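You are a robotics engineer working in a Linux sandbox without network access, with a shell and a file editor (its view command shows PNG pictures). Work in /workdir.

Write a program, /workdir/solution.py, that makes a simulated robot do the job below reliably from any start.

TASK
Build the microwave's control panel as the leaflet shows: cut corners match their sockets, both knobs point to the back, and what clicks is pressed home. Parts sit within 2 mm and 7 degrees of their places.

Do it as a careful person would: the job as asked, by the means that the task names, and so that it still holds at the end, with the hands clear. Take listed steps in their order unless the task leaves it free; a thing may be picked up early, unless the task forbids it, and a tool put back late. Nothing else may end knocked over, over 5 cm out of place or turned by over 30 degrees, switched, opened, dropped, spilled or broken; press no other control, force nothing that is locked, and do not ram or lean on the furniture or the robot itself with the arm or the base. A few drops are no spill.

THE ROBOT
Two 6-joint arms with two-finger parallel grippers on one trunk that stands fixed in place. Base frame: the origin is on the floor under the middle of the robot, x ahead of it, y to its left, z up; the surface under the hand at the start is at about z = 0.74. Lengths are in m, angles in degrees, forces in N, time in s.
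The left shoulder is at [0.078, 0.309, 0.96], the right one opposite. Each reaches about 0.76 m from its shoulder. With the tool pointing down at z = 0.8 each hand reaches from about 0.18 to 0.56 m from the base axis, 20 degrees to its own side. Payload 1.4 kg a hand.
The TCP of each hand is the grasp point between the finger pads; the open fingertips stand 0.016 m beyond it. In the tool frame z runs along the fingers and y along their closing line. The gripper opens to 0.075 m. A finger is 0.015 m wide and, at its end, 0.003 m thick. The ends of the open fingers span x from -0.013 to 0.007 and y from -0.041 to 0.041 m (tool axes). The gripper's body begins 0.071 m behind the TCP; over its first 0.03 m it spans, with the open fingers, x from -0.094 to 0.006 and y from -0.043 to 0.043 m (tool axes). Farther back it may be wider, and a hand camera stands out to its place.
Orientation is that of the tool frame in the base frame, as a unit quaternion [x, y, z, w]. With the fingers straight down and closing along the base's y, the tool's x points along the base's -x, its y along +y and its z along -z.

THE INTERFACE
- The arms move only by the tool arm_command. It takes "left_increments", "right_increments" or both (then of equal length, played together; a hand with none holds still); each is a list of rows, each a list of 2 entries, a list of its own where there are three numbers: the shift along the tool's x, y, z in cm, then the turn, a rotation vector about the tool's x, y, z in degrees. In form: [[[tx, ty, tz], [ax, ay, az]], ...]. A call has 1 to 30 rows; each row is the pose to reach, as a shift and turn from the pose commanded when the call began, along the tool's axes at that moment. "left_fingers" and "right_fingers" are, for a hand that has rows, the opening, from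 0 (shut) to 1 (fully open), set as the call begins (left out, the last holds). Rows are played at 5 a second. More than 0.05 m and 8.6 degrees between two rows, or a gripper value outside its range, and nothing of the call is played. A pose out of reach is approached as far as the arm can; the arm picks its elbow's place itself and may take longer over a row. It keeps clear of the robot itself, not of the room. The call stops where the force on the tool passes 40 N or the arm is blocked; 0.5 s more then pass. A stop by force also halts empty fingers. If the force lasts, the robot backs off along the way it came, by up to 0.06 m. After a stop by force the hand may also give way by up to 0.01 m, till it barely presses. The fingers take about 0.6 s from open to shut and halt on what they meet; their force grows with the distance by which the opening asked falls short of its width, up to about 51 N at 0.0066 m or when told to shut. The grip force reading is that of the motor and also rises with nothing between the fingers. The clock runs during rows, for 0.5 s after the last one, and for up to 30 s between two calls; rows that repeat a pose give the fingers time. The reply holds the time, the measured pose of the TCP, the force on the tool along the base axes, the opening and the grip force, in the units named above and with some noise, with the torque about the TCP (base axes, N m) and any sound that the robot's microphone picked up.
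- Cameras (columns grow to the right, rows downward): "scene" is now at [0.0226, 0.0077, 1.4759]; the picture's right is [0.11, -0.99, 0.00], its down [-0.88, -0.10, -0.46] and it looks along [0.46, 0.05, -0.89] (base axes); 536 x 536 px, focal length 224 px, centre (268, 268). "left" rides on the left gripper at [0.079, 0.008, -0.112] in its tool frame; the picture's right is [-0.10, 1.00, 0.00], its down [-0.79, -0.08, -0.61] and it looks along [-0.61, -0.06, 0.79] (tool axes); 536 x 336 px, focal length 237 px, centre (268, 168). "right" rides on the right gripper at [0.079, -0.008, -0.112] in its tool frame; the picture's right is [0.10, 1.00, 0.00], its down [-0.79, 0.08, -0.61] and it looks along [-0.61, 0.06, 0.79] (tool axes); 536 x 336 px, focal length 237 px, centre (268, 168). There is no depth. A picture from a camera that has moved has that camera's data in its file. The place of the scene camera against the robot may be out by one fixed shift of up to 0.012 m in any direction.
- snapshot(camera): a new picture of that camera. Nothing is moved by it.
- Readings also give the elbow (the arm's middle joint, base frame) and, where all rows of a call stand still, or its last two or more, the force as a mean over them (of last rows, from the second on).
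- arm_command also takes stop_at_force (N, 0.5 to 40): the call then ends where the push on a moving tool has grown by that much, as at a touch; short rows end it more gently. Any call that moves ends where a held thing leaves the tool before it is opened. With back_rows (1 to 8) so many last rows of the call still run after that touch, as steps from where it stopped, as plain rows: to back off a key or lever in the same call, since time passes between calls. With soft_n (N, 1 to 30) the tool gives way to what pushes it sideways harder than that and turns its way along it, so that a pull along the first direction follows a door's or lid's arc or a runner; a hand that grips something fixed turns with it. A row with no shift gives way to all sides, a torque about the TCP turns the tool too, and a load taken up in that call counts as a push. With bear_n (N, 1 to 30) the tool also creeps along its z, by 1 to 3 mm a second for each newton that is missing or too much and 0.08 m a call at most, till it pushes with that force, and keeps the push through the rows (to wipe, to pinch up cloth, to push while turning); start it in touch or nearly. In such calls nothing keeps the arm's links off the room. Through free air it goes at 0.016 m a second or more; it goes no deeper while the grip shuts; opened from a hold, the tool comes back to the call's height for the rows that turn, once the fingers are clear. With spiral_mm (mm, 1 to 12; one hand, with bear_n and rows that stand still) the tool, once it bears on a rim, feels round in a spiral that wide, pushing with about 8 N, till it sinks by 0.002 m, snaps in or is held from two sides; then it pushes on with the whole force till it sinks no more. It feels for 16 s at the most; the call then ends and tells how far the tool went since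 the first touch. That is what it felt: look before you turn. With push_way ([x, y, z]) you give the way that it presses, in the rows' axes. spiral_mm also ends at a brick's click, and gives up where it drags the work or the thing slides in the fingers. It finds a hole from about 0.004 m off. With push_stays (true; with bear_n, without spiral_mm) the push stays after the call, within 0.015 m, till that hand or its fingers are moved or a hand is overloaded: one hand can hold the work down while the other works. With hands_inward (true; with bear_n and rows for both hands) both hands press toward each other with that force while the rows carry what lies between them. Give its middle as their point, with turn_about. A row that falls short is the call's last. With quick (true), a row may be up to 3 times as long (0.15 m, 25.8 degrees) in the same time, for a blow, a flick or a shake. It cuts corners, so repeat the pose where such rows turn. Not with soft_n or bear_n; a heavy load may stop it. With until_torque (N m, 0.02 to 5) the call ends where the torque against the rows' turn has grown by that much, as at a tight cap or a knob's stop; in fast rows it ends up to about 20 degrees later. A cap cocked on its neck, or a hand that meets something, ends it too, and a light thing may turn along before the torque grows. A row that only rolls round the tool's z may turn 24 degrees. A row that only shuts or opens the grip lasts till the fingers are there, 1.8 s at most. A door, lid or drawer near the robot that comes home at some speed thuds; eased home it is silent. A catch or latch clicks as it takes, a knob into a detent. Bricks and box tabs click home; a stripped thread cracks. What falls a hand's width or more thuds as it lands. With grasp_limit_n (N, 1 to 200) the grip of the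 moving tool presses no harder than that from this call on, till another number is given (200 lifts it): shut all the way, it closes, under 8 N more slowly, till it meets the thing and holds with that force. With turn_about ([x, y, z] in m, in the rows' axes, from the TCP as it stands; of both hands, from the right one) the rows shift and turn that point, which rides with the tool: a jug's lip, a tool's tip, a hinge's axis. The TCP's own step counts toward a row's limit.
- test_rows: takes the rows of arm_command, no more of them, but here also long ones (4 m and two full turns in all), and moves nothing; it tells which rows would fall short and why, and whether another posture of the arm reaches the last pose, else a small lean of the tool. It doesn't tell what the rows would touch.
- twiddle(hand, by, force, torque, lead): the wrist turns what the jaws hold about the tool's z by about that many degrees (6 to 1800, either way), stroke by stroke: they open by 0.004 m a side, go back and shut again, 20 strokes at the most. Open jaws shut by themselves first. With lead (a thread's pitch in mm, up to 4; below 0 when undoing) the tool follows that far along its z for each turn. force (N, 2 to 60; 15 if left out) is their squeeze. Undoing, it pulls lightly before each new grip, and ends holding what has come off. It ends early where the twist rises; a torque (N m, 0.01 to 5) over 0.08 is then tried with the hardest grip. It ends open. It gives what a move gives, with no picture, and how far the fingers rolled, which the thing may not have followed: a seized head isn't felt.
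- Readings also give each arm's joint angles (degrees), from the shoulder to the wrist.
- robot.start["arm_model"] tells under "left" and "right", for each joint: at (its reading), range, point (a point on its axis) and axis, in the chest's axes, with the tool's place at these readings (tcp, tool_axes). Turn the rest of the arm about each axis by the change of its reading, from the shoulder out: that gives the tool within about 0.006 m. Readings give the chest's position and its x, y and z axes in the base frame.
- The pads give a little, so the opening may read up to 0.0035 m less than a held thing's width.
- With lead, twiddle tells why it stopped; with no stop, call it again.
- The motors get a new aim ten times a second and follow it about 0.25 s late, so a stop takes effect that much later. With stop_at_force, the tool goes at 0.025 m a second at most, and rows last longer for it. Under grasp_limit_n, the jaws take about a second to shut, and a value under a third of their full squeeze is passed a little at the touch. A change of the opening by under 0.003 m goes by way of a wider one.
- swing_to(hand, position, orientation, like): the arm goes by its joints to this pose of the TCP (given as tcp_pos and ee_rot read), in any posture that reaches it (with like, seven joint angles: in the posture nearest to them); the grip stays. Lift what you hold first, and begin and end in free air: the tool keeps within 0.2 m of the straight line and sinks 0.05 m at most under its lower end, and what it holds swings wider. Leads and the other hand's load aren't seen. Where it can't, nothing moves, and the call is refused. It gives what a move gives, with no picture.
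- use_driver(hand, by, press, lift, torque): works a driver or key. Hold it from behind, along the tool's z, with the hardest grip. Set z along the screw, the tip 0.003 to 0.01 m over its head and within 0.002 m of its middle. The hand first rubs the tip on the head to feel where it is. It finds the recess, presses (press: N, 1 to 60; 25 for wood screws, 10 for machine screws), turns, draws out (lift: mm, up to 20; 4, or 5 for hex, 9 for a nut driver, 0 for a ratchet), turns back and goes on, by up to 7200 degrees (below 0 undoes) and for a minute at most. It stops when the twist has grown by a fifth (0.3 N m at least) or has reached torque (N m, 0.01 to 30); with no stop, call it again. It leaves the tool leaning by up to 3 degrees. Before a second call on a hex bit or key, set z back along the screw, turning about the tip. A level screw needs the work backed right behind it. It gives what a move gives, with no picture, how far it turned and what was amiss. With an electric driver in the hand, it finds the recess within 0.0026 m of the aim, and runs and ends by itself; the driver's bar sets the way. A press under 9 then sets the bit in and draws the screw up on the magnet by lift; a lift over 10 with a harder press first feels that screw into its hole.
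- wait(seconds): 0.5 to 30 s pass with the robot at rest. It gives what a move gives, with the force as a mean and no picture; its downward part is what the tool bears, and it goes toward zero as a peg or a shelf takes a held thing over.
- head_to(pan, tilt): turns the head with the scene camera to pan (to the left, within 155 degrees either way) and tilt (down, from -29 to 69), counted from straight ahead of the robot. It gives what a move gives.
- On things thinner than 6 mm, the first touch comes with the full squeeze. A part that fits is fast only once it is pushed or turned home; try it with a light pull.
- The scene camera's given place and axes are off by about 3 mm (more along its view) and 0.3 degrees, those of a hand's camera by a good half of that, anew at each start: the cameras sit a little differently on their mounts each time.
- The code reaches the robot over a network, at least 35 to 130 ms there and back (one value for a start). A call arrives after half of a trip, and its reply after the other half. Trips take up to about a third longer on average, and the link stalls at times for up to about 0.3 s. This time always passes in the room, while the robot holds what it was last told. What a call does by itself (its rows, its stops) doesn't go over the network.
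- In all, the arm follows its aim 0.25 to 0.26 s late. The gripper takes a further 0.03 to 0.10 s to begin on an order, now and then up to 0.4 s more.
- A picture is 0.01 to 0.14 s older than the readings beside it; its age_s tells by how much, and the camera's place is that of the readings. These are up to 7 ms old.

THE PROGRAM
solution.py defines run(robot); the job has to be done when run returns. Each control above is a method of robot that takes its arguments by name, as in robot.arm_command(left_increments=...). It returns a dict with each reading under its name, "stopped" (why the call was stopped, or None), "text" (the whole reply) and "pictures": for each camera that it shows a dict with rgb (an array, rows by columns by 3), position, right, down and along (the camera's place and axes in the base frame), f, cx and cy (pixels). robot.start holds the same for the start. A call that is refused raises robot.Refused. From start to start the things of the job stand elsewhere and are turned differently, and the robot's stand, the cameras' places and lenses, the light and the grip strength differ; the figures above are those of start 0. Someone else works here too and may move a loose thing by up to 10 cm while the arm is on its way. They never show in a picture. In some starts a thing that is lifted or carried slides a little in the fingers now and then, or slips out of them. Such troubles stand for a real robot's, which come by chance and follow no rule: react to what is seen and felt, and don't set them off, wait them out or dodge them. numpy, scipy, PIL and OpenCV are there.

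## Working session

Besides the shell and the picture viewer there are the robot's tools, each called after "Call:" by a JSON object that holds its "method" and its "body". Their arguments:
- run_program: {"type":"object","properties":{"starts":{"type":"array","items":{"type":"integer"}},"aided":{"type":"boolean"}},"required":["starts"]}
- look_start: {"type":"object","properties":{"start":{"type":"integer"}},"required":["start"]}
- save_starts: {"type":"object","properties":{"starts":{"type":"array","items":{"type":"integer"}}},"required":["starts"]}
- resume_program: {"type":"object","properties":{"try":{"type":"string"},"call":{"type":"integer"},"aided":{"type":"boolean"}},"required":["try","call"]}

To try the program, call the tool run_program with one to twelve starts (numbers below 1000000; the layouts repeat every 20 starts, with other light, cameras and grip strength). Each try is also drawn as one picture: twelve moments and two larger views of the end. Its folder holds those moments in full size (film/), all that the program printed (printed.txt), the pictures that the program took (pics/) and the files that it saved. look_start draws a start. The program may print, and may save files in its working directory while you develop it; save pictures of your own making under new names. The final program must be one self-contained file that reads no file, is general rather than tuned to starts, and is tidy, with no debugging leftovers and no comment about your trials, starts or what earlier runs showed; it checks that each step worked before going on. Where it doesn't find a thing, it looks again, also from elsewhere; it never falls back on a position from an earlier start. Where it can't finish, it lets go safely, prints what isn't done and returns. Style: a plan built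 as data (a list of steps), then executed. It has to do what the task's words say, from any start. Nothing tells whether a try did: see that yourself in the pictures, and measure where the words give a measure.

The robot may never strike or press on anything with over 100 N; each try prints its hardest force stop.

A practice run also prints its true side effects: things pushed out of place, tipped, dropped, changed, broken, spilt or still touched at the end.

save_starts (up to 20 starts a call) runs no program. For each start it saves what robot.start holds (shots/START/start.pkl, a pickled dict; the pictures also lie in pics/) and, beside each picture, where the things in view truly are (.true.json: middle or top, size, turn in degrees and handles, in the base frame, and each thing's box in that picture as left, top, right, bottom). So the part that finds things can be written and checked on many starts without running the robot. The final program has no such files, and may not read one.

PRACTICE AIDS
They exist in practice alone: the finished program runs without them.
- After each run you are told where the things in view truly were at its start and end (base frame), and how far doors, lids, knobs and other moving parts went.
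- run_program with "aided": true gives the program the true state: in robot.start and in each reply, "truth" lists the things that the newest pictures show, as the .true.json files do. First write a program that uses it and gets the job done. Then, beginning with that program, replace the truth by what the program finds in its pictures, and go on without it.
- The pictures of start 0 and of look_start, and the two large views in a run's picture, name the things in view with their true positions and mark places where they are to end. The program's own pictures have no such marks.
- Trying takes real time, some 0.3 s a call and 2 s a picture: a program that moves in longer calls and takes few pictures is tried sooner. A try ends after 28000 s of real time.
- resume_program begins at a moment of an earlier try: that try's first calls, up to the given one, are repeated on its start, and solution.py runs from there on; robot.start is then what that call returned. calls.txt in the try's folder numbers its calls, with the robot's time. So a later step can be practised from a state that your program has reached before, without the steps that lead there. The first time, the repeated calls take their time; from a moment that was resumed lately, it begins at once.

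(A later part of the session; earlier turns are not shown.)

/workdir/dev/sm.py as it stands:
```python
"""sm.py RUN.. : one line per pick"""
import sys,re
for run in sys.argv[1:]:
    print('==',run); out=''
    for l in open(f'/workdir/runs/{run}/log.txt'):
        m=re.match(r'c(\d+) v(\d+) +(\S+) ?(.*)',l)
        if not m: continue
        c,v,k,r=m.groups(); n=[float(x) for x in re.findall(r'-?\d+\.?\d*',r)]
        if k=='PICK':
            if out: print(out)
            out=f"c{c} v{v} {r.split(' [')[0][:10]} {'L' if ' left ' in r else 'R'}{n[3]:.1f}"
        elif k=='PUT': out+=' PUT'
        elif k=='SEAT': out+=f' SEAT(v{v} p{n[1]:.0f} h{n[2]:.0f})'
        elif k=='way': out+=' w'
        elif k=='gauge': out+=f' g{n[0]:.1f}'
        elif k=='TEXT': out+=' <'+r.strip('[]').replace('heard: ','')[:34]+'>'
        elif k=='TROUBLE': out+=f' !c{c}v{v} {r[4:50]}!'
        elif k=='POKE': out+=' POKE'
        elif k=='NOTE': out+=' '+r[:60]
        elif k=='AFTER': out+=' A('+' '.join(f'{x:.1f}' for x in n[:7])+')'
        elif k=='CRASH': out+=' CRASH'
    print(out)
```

View /workdir/runs/050_start168/film.png

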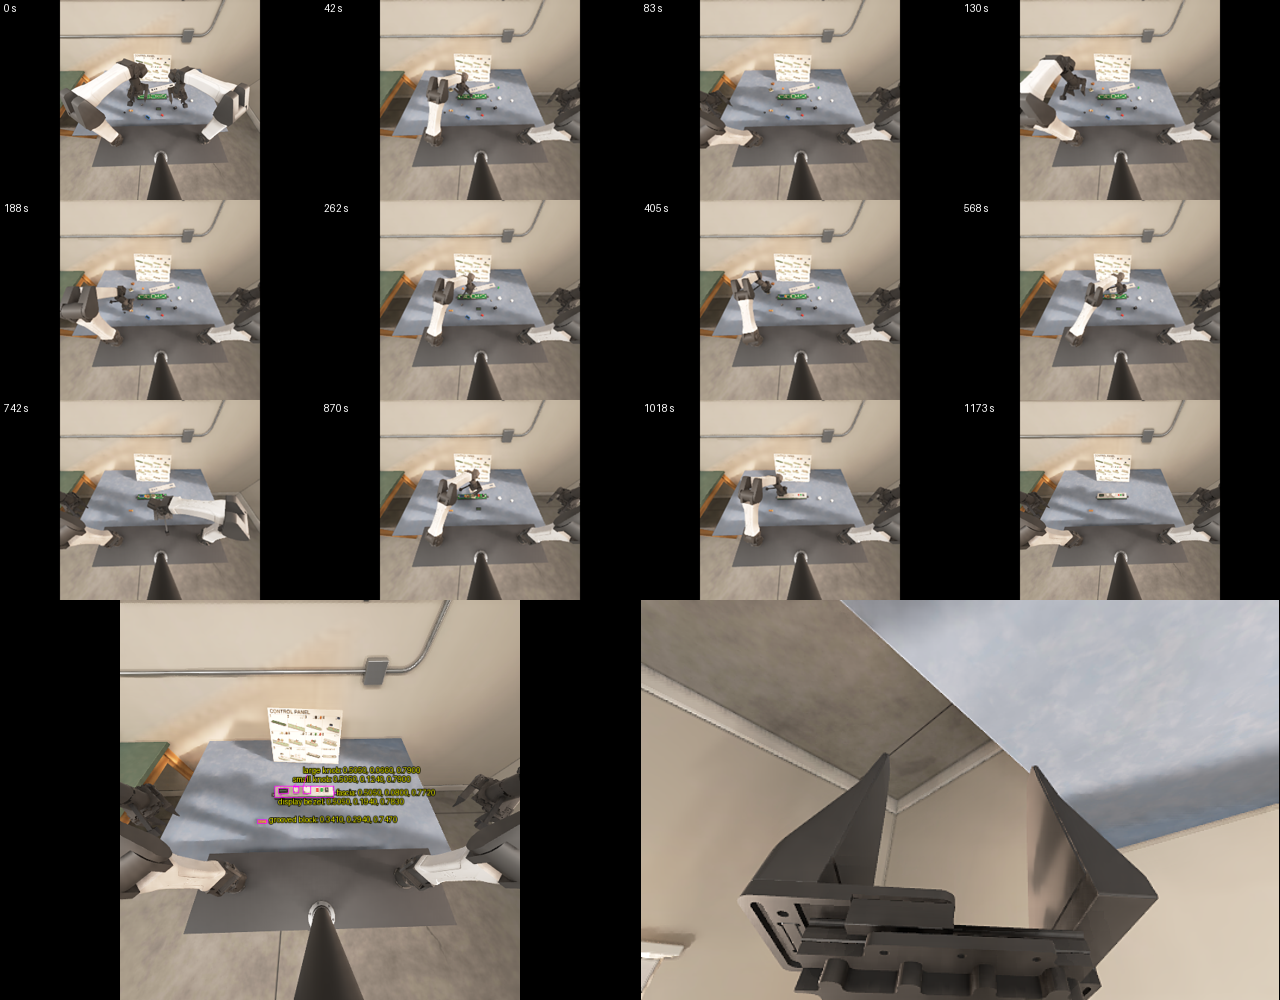

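```bash
cd /workdir && cp -r src src_050 && cat final.sh && grep -h TROUBLE runs/050_*/log.txt | cut -d' ' -f4- | cut -c1-90 | sort | uniq -c; cat src/a_geometry.py src/b_shapes.py src/c_parts.py src/d_kinematics.py
```

```text
#!/bin/bash
# final build: all modules, debug lines stripped
cd /workdir; cat src/[a-w]_*.py | grep -v '#D$' > solution.py; python3 -c "import solution" && wc -l solution.py
      1 lost sight of the microswitch
      2 lost sight of the start keycap
      1 the fingers missed the stop keycap
      1 the fuse is not where it was
      1 the large knob is not where it was
      1 the left arm does not reach there
      1 the microswitch is not where it was
      2 the start keycap is not where it was
      1 the stop keycap slipped out
"""Builds the microwave's control panel with two arms and their hand cameras.

Lengths are in mm and angles in degrees. The world frame is the base frame, lowered to the table top.
A pose is a 4 x 4 matrix. A part's frame has its origin under the part's middle; on the finished panel
its x runs from left to right and its y points to the back.
"""
import re
from contextlib import suppress
from dataclasses import dataclass, replace
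from itertools import product

import cv2
import numpy as np
from scipy.spatial import ConvexHull
from scipy.spatial.transform import Rotation

# ---------------------------------------------------------------- geometry

UP = np.array([0.0, 0.0, 1.0])


def rot(vector):
    return Rotation.from_rotvec(np.reshape(vector, (-1, 3)), degrees=True).as_matrix().reshape(np.shape(vector) + (3,))


def turn(axis, angle):
    """Rotations about the x, y or z axis (0, 1, 2); the angle may be an array."""
    angle = np.radians(angle)
    R = np.zeros(np.shape(angle) + (3, 3))
    i, j = (axis + 1) % 3, (axis + 2) % 3
    R[..., axis, axis] = 1
    R[..., i, i] = R[..., j, j] = np.cos(angle)
    R[..., j, i] = np.sin(angle)
    R[..., i, j] = -R[..., j, i]
    return R


def frame(p=(0, 0, 0), R=None, yaw=0.0):
    R = turn(2, yaw) if R is None else R
    T = np.zeros(np.broadcast_shapes(np.shape(p)[:-1], R.shape[:-2]) + (4, 4))
    T[..., :3, :3], T[..., :3, 3], T[..., 3, 3] = R, p, 1
    return T


def inv(T):
    R = np.swapaxes(T[..., :3, :3], -1, -2)
    return frame(-(R @ T[..., :3, 3:])[..., 0], R)


def apply(T, X):
    X = np.asarray(X, float)
    return X @ np.swapaxes(T[..., :3, :3], -1, -2) + (T[..., None, :3, 3] if X.ndim > 1 else T[..., :3, 3])


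def nudge(d):
    """The pose for a shift and a rotation vector."""
    d = np.asarray(d, float)
    return frame(d[..., :3], rot(d[..., 3:]))


def gap(A, B):
    """The shift and rotation vector from pose A to pose B, along A's axes."""
    D = inv(A) @ B
    vector = Rotation.from_matrix(D[..., :3, :3].reshape(-1, 3, 3)).as_rotvec(degrees=True)
    return np.concatenate([D[..., :3, 3], vector.reshape(D.shape[:-2] + (3,))], -1)


def carry_over(T):
    """The matrix that turns a small nudge of the frame T into the same motion as a nudge of its parent frame."""
    R = T[:3, :3]
    return np.block([[R, np.radians(np.cross(T[:3, 3], R.T).T)], [np.zeros((3, 3)), R]])


def raised(T, height):
    return frame(np.multiply.outer(height, UP)) @ T


def yaw_of(T):
    return np.degrees(np.arctan2(T[..., 1, 0], T[..., 0, 0]))


def tilt_of(T):
    return np.degrees(np.arccos(np.clip(T[..., 2, 2], -1, 1)))


def level(T, z=0.0):
    return frame([T[0, 3], T[1, 3], z], yaw=yaw_of(T))


def apart(A, B):
    return np.linalg.norm(A[..., :2, 3] - B[..., :2, 3], axis=-1)


def wrap(angle, period=360.0):
    return (angle + period / 2) % period - period / 2


def unit(v):
    return v / np.maximum(np.linalg.norm(v, axis=-1, keepdims=True), 1e-9)


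def pointing(heading, pitch):
    """Tool axes with the fingers down, the camera looking along the heading and the fingers lifted toward it by the pitch."""
    return turn(2, heading) @ turn(1, 180 - np.asarray(pitch, float))


# ---------------------------------------------------------------- shapes

PAINT = dict(table=(105, 122, 148), board=(35, 125, 55), cream=(205, 195, 175), steel=(140, 138, 130),
             black=(50, 50, 52), white=(215, 212, 205), red=(205, 40, 40), green=(35, 140, 50), pane=(65, 95, 65),
             orange=(205, 120, 35), brown=(115, 70, 45), wood=(160, 110, 70), blue=(45, 95, 175),
             zinc=(150, 143, 115), brass=(150, 125, 50), fascia=(185, 185, 185))
PAINTS = list(PAINT)
RGB = np.array(list(PAINT.values()), float)


def rect(width, depth, cut=0.0, at=(0, 0)):
    x, y = width / 2, depth / 2
    corner = [(x, y - cut), (x - cut, y)] if cut else [(x, y)]
    return np.array([(-x, -y), (x, -y), *corner, (-x, y)]) + at


def span(x0, x1, y0, y1):
    return rect(abs(x1 - x0), abs(y1 - y0), at=((x0 + x1) / 2, (y0 + y1) / 2))


def disc(diameter, at=(0, 0), corners=16):
    angle = np.arange(corners) * 2 * np.pi / corners
    return diameter / 2 * np.c_[np.cos(angle), np.sin(angle)] + at


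def grown(outline, by):
    after = unit(np.roll(outline, -1, 0) - outline)[:, ::-1] * [1, -1]
    before = np.roll(after, 1, 0)
    return outline + by * (before + after) / (1 + (before * after).sum(1))[:, None]


def prism(outline, z0, z1, paint, top=None, T=np.eye(4)):
    """A convex solid: its lower corners, its upper corners and its paint."""
    top = outline if top is None else top
    return apply(T, np.c_[outline, np.full(len(top), z0)]), apply(T, np.c_[top, np.full(len(top), z1)]), paint


def decal(outline, z, paint):
    return prism(outline, z - 0.2, z + 0.05, paint)


def ring(inner, outer, z0, z1, paint):
    return [prism(np.array([outer[i - 1], outer[i], inner[i], inner[i - 1]]), z0, z1, paint) for i in range(len(inner))]


class Shape:
    """Convex solids, with their faces for casting rays and points along their edges for fitting.

    The long edges of a slender shape fit even where it is shifted along its x.
    """

    def __init__(self, solids, step=1.5, slender=False):
        self.slender = slender
        normals, offsets, paints, self.first, points = [], [], [], [], []
        for low, high, paint in solids:
            n = len(low)
            sides = unit(np.cross(np.roll(low, -1, 0) - low, high - low))
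            top = unit(np.cross(high, np.roll(high, -1, 0)).sum(0))
            self.first.append(len(normals))
            normals += [*sides, top, -top]
            offsets += [*(sides * low).sum(1), top @ high[0], -top @ low[0]]
            paints += [PAINTS.index(paint)] * (n + 2)
            for i in range(n if step else 0):
                j = (i + 1) % n
                for a, b, other, rounded in ((low[i], low[j], -top, 0), (high[i], high[j], top, 0), (low[j], high[j], sides[j], n > 12)):
                    count = int(np.linalg.norm(b - a) / step + 0.61)
                    points += [np.r_[a + (b - a) * (k + 0.5) / count, unit(b - a), sides[i], other, rounded] for k in range(count)]
        self.solids, self.normals, self.offsets, self.paints = solids, np.array(normals), np.array(offsets), np.array(paints)
        self.points, self.tangents, self.face_a, self.face_b, rounded = np.hsplit(np.reshape(points, (-1, 13)), [3, 6, 9, 12])
        self.rounded = rounded[:, 0] > 0
        self.corners = np.vstack([np.vstack(solid[:2]) for solid in solids])

    def cast(self, T, rays):
        """Depth and face at which a camera's rays meet the shape, posed at T before it (inf and -1 for a miss)."""
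        slope = (self.normals @ T[:3, :3].T).astype('f4') @ rays.T.astype('f4')
        slope[slope == 0] = 1e-9
        meet = (self.offsets - self.normals @ inv(T)[:3, 3]).astype('f4')[:, None] / slope
        enter = np.where(slope < 0, meet, np.float32(-1e9))
        near = np.maximum.reduceat(enter, self.first)
        far = np.minimum.reduceat(np.where(slope > 0, meet, np.float32(1e9)), self.first)
        depth = np.where((near < far) & (near > 0), near, np.inf).min(0)
        return depth, np.where(np.isfinite(depth), (enter == depth).argmax(0), -1)


# ---------------------------------------------------------------- the parts, the board and the hand


@dataclass
class Grip:
    """Where the fingers take a part: along its x, at which heading, how wide, with their tips how high, and how much wider they may open.

    Some grips only serve to move the part on the table; these may stop short of its middle, and squeeze it only so hard.
    """
    x: float
    heading: float
    width: float
    tip: float
    room: float = 20.0
    seats: bool = True
    short: float = 0.0
    squeeze: float = 200.0


@dataclass(eq=False)
class Kind:
    """A sort of part. It looks the same when turned by its period, and the sides that the fingers hold end at its top.

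    Its weight is given in N where it bends the arm.
    """
    name: str
    colour: str
    shape: Shape
    period: float
    top: float
    grips: list
    weight: float = 0.0

    def __post_init__(self):
        self.size = np.ptp(self.shape.corners, axis=0)
        self.round = any(grip.heading % 90 for grip in self.grips)
        solids = [np.vstack(solid[:2]) for solid in self.shape.solids]
        self.middle = frame(np.average([solid.mean(0) for solid in solids], 0, [ConvexHull(solid).volume for solid in solids]))


def box_grips(width, depth, tip):
    return [Grip(0, heading, width if heading % 180 else depth, tip) for heading in (-90, 0, 90, 180)]


def round_grips(diameter, tip):
    return [Grip(0, heading, diameter, tip) for heading in range(-150, 181, 30)]


def shafted(outline, paint):
    return Shape([prism(outline, 0, 15.9, paint), prism(disc(11.3), 15.9, 17.7, 'brass'), prism(disc(5.6), 15.9, 33.7, 'steel')])


def capped(base, shoulder, cap, height, paint, marks=()):
    return Shape([prism(base, 0, shoulder, paint), prism(cap, shoulder, height - 1.5, paint),
                  prism(cap, height - 1.5, height, paint, grown(cap, -1.5)), *marks])


def knob(diameter):
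    pointer = span(-1, 1, 0.13 * diameter, 0.45 * diameter)
    return Shape([prism(disc(diameter - 0.3, corners=32), 0, 16.9, 'white'), decal(pointer, 17.3, 'black')])


def fascia():
    def block(x0, x1, y0, y1, z0=13.2):
        return prism(span(x0, x1, y0, y1), z0, 16, 'fascia')

    solids, x = [block(-160, 160, -29.1, -27, 0), block(-160, 160, 27, 29.1, 0)], -160
    for at, width, depth in OPENINGS:
        left, right = at - width / 2, at + width / 2
        solids += [block(x, left, -27, 27), block(left, right, depth / 2, 27), block(left, right, -27, -depth / 2)]
        x = right
    return Shape(solids + [block(x, 160, -27, 27)], 2.5, slender=True)


def fuse():
    lying = frame([0, 0, 3], turn(0, 90))
    return Shape([prism(disc(6), -10, 10, 'white', T=lying), prism(disc(6.2), 10, 16, 'steel', T=lying),
                  prism(disc(6.2), -16, -10, 'steel', T=lying)], 1.0)


def board():
    solids = [prism(rect(329.1, 67.3), -BOARD_TOP, -1.4, 'black'), prism(rect(319.2, 57.5), -1.4, 0, 'board')]
    for x, outline in ((-114, rect(50, 28, 7)), (-74, rect(16, 22, 5)), (-44, rect(30, 34, 8)), (14, rect(42, 42, 10)),
                       (50, disc(16)), (74, rect(12, 20)), (98, rect(12, 20)), (126, rect(24, 34))):
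        solids += ring(grown(outline, 0.67) + (x, 0), grown(outline, 2.6) + (x, 0), 0, RIM, 'cream')
    for x in POSTS[:, 0]:
        solids += [prism(disc(11.1, (x, 0)), 0, 7.5, 'cream'), prism(disc(6, (x, 0)), 7.5, 18, 'cream')]
    return Shape(solids, 2.5)


def fingers(opening, step=0.0):
    solids = []
    for side in (-1, 1):
        tip, middle, root = (span(x0, x1, side * (opening / 2 + y0), side * (opening / 2 + y1))
                             for x0, x1, y0, y1 in ((-7, 4.6, 0.4, 3.3), (-25.6, 6.9, -0.4, 6.9), (-73, 7.3, 6.2, 22.3)))
        solids += [prism(middle, -14, 16, 'black', tip), prism(root, -52, -14, 'black', middle)]
    return Shape(solids, step)


def palm(opening):
    half = opening / 2
    return Shape([prism(span(-100, 9, -max(48, half + 24), max(48, half + 24)), -110, -60, 'black')]
                 + [prism(span(-80, 8, side * (half + 4), side * (half + 24)), -60, -52, 'black') for side in (-1, 1)], 0)


BOARD_TOP, RIM, GROOVE = 16.6, 4.75, 12.0
POSTS = np.array([(-151.0, 0, 0), (151.0, 0, 0)])
OPENINGS = ((-114, 43.6, 19.7), (-44, 8, 8), (14, 8, 8), (74, 14.8, 20.7), (98, 14.8, 20.7), (126, 19.7, 27.8))
WINDOWS = Shape([decal(rect(width, depth, at=(x, 0)), 16, 'black') for x, width, depth in OPENINGS], 0)
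BOARD = board()
CLIPS = Shape([prism(span(-22.5, -13.5, side * 9.5, side * 15.5), 0, 11, 'steel') for side in (-1, 1)], 0)
BOLT_TABS = Shape([prism(rect(376, 26), -BOARD_TOP, -8, 'black')], 0)
ELBOW_ROOM = Shape([decal(span(-40, 190, -75, 75), 0.01, 'table')], 0)
STRIPES = [decal(rect(11, 1.5, at=(0, y)), 30.5, 'white') for y in (-4, 0, 4)]

FUSE = Kind('fuse', 'white', fuse(), 180, 6, [Grip(0, heading, 32, -0.8, seats=False) for heading in (0, 180)]
            + [Grip(0, heading, 6, 0.5) for heading in (-90, 90)])
BLOCK = Kind('grooved block', 'warm', Shape([prism(rect(40, 16), 0, 14, 'wood')]), 180, 14, [])
CRADLED = replace(FUSE, shape=Shape(FUSE.shape.solids + [prism(rect(40, 16), -GROOVE, 14 - GROOVE, 'wood')], 1.0))
BUZZER = Kind('buzzer', 'dark', Shape([prism(disc(15.7, corners=24), 0, 12.9, 'black'), decal(disc(3, corners=8), 12.9, 'steel')], 1.0),
              30, 13, round_grips(16, 6.5))
RELAY = Kind('relay', 'warm', Shape([prism(rect(16, 22, 5.1), 0, 16.1, 'orange')], 1.0), 360, 16, box_grips(16, 22, 7.5))
DISPLAY = Kind('display module', 'blue', Shape([prism(rect(49.7, 27.7, 7), 0, 16.7, 'blue'), decal(rect(38, 16), 16.7, 'black')]),
               360, 17, box_grips(50, 28, 7.5))
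TIMER = Kind('timer', 'warm', shafted(rect(42, 42, 10), 'zinc'), 360, 16, box_grips(42, 42, 7.5))
SELECTOR = Kind('selector', 'warm', shafted(rect(30, 34, 8), 'brown'), 360, 16, box_grips(30, 34, 7.5))
SWITCH = Kind('microswitch', 'dark', Shape([prism(rect(11.9, 19.9), 0, 13.1, 'black'), prism(rect(4, 6), 13.1, 15.5, 'white')], 1.0),
              180, 13, box_grips(12, 20, 6.5))
PLUNGER = Kind('door plunger', 'dark', capped(rect(24, 34), 17.6, rect(18.7, 26.7), 30.5, 'black', STRIPES), 180, 18, box_grips(24, 34, 8))
START_KEY, STOP_KEY = (Kind(f'{name} keycap', paint, capped(rect(16.8, 24.8), 8.3, rect(13.5, 19.6), 21.6, paint), 180, 21,
                            box_grips(13.7, 19.8, 12)) for name, paint in (('start', 'green'), ('stop', 'red')))
FASCIA = Kind('fascia', 'white', fascia(), 360, 16, [Grip(x, heading, 58, 5) for x in (-30, 0, 30) for heading in (0, 180)]
              + [Grip(x, heading, width, 9.5, 11, False) for x, width in ((98.8, 34.8), (-147.9, 24.2), (147.9, 24.2)) for heading in (-90, 90)], 1.2)
BEZEL = Kind('bezel', 'dark', Shape(ring(rect(42.8, 18.3), rect(51.8, 27.8), 3.1, 11.2, 'black') + [prism(rect(42.8, 18.3), 0, 3.4, 'pane')]),
             180, 11, box_grips(52, 28, 4.8))
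SMALL_KNOB = Kind('small knob', 'white', knob(28), 360, 17, round_grips(28, 5))
LARGE_KNOB = Kind('large knob', 'white', knob(38), 360, 17, round_grips(38, 5))
KNOBS, KEYS = (SMALL_KNOB, LARGE_KNOB), (START_KEY, STOP_KEY)
PANEL = Shape(BOARD.solids[:2] + [(low + 7.5 * UP, high + 7.5 * UP, paint) for low, high, paint in FASCIA.shape.solids], 2.5)
KINDS = (FUSE, BLOCK, BUZZER, RELAY, DISPLAY, TIMER, SELECTOR, SWITCH, PLUNGER, START_KEY, STOP_KEY, FASCIA, BEZEL, SMALL_KNOB, LARGE_KNOB)


@dataclass(eq=False)
class Thing:
    """A part in the world, with how well and from how far it was last seen, and the holds that were tried on it.

    It is askew if it does not stand flat on the table; if it fell, it may have been read the wrong way up.
    """
    kind: Kind
    pose: np.ndarray
    score: float = 1.0
    distance: float = 0.0
    fitted: bool = False
    askew: bool = False
    fell: bool = False
    tried: tuple = ()

    @property
    def looks(self):
        """The kind that is fitted to pictures of it: the fuse is so plain that its block is taken with it."""
        return CRADLED if self.kind is FUSE and not self.askew and self.pose[2, 3] > GROOVE / 2 else self.kind


# ---------------------------------------------------------------- kinematics

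SHOULDER_OUT, UPPER_ARM, FOREARM, FOREARM_BEND, WRIST_LINK = 20.0, 264.0, 252.2, 13.76, 74.0
WRIST_TO_TCP = np.array([44.0, 0.0, 166.3])
JOINT_LOW = np.array([-140.0, -85.0, 31.0, -86.0, -86.0, -116.0])
JOINT_HIGH = np.array([140.0, 116.0, 172.0, 86.0, 86.0, 116.0])


def forward(q):
    """The tool pose, from the point where the arm's first axis passes the shoulder's height."""
    q = np.asarray(q, float)
    upper, fore, wrist = q[..., 1], q[..., 1] + q[..., 2] - FOREARM_BEND, q[..., 1:4].sum(-1)
    p = UPPER_ARM * turn(1, upper)[..., 2] + FOREARM * turn(1, fore)[..., 2] + WRIST_LINK * turn(1, wrist)[..., 2]
    R = turn(1, wrist) @ turn(0, q[..., 4]) @ turn(2, q[..., 5])
    return frame(yaw=q[..., 0]) @ frame(p + [SHOULDER_OUT, 0, 0] + R @ WRIST_TO_TCP, R)


def inverse(T, straightest=FOREARM_BEND):
    """The joint angles for tool poses. The arm stops short where its elbow would have to be straighter than allowed."""
    centre = T[..., :3, 3] - T[..., :3, :3] @ WRIST_TO_TCP
    azimuth = np.degrees(np.arctan2(centre[..., 1], centre[..., 0]))
    R = turn(2, -azimuth) @ T[..., :3, :3]
    wrist = np.arctan2(R[..., 0, 2], R[..., 2, 2]) % (2 * np.pi)
    out = np.hypot(centre[..., 0], centre[..., 1]) - SHOULDER_OUT - WRIST_LINK * np.sin(wrist)
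    up = centre[..., 2] - WRIST_LINK * np.cos(wrist)
    cosine = (out ** 2 + up ** 2 - UPPER_ARM ** 2 - FOREARM ** 2) / (2 * UPPER_ARM * FOREARM)
    bend = np.maximum(np.arccos(np.clip(cosine, -1, 1)), np.radians(straightest - FOREARM_BEND))
    upper = np.arctan2(out, up) - np.arctan2(FOREARM * np.sin(bend), UPPER_ARM + FOREARM * np.cos(bend))
    elbow = bend + np.radians(FOREARM_BEND)
    side, roll = -np.arcsin(np.clip(R[..., 1, 2], -1, 1)), np.arctan2(R[..., 1, 0], R[..., 1, 1])
    return np.degrees(np.stack([np.radians(azimuth), upper, elbow, wrist - upper - elbow, side, roll], -1))


def jacobian(q):
    """Shift and turn of the tool along the base's axes for a degree of each joint."""
    T = forward(q)
    local = gap(T, forward(q + 0.01 * np.eye(6))) * 100
    return np.vstack([T[:3, :3] @ local[:, :3].T, T[:3, :3] @ local[:, 3:].T])
```

```bash
cd /workdir && for r in runs/050_*; do python3 dev/sm.py ${r#runs/} | grep -A1 '!' | sed "s/A([^)]*)//g; s/^/${r#runs/050_start} /" | cut -c1-230; done; for r in runs/050_*; do grep -B3 "does not reach" $r/log.txt | cut -c1-200; done
```

```text
168 c564 v149 stop keyca R0.5 !c575v154 stop keycap slipped out! search stop keycap [319.46 -68.19 6.67] 3 [318.10 -69.01 6.5
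168 c602 v160 stop keyca L3.1 set down 98.86 16.16 PUT search stop keycap [292.69 -74.94 9.35] 3 [292.17 -74.47 9.7
224 c521 v136 start keyc R0.0 !c526v138  sight of the start keycap!
224 c527 v138 start keyc R0.4 !c530v139 start keycap is not where it was! search start keycap [454.05 -174.66 13.09] 3 [457.54 -174.38
224 c555 v145 start keyc R0.0 SEAT(v150 p15 h91) w 
225 c572 v146 stop keyca R1.9 !c580v149 fingers missed the stop keycap! search stop keycap [648.03 -198.81 11.37] 3 [648.08 -199.17 
225 c609 v155 stop keyca R1.1 SEAT(v160 p43 h91) w      
226 c175 v47 fuse L1.3 !c179v48 fuse is not where it was!
226 c180 v48 fuse L1.0 PUT
226 --
226 c443 v120 microswitc L0.0 !c448v122  sight of the microswitch!
226 c452 v122 microswitc R0.0 !c455v123 microswitch is not where it was! search microswitch [488.44 79.93 24.20] 3 [494.37 74.89 21.3 search microswitch [500.71 120.39 28.75] 3 [495.43 117.16 23
226 c494 v132 microswitc R0.0 SEAT(v137 p25 h2) w <snap>
227 c771 v190 large knob R0.2 !c774v191 large knob is not where it was!
227 c775 v191 large knob R0.2 SEAT(v196 p26 h-31) w <snap>   
229 c331 v89 timer L0.2 SEAT(v94 p29 h-90) w !c352v97 left arm does not reach there! set down 0.26 0.66 PUT
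229 c363 v98 timer L0.9 SEAT(v103 p36 h-90) w 
229 --
229 c567 v150 start keyc R0.6 !c571v151 start keycap is not where it was!
229 c572 v151 start keyc R0.0 !c578v153  sight of the start keycap!
229 c579 v153 start keyc R0.2 SEAT(v158 p8 h90) w 
c352 v97   in hand [0.02 0.02 -0.05 0.06 -0.05 0.02] 0.80 opening 40.80
c352 v97   MISS True [-3.70 -4.12 8.50 -3.99 3.86 -0.18] []
c352 v97   settle [-1.53 1.20 -2.27]
c352 v97 PRINT Taking up the timer again: the left arm does not reach there.
c352 v97 TROUBLE the left arm does not reach there
```

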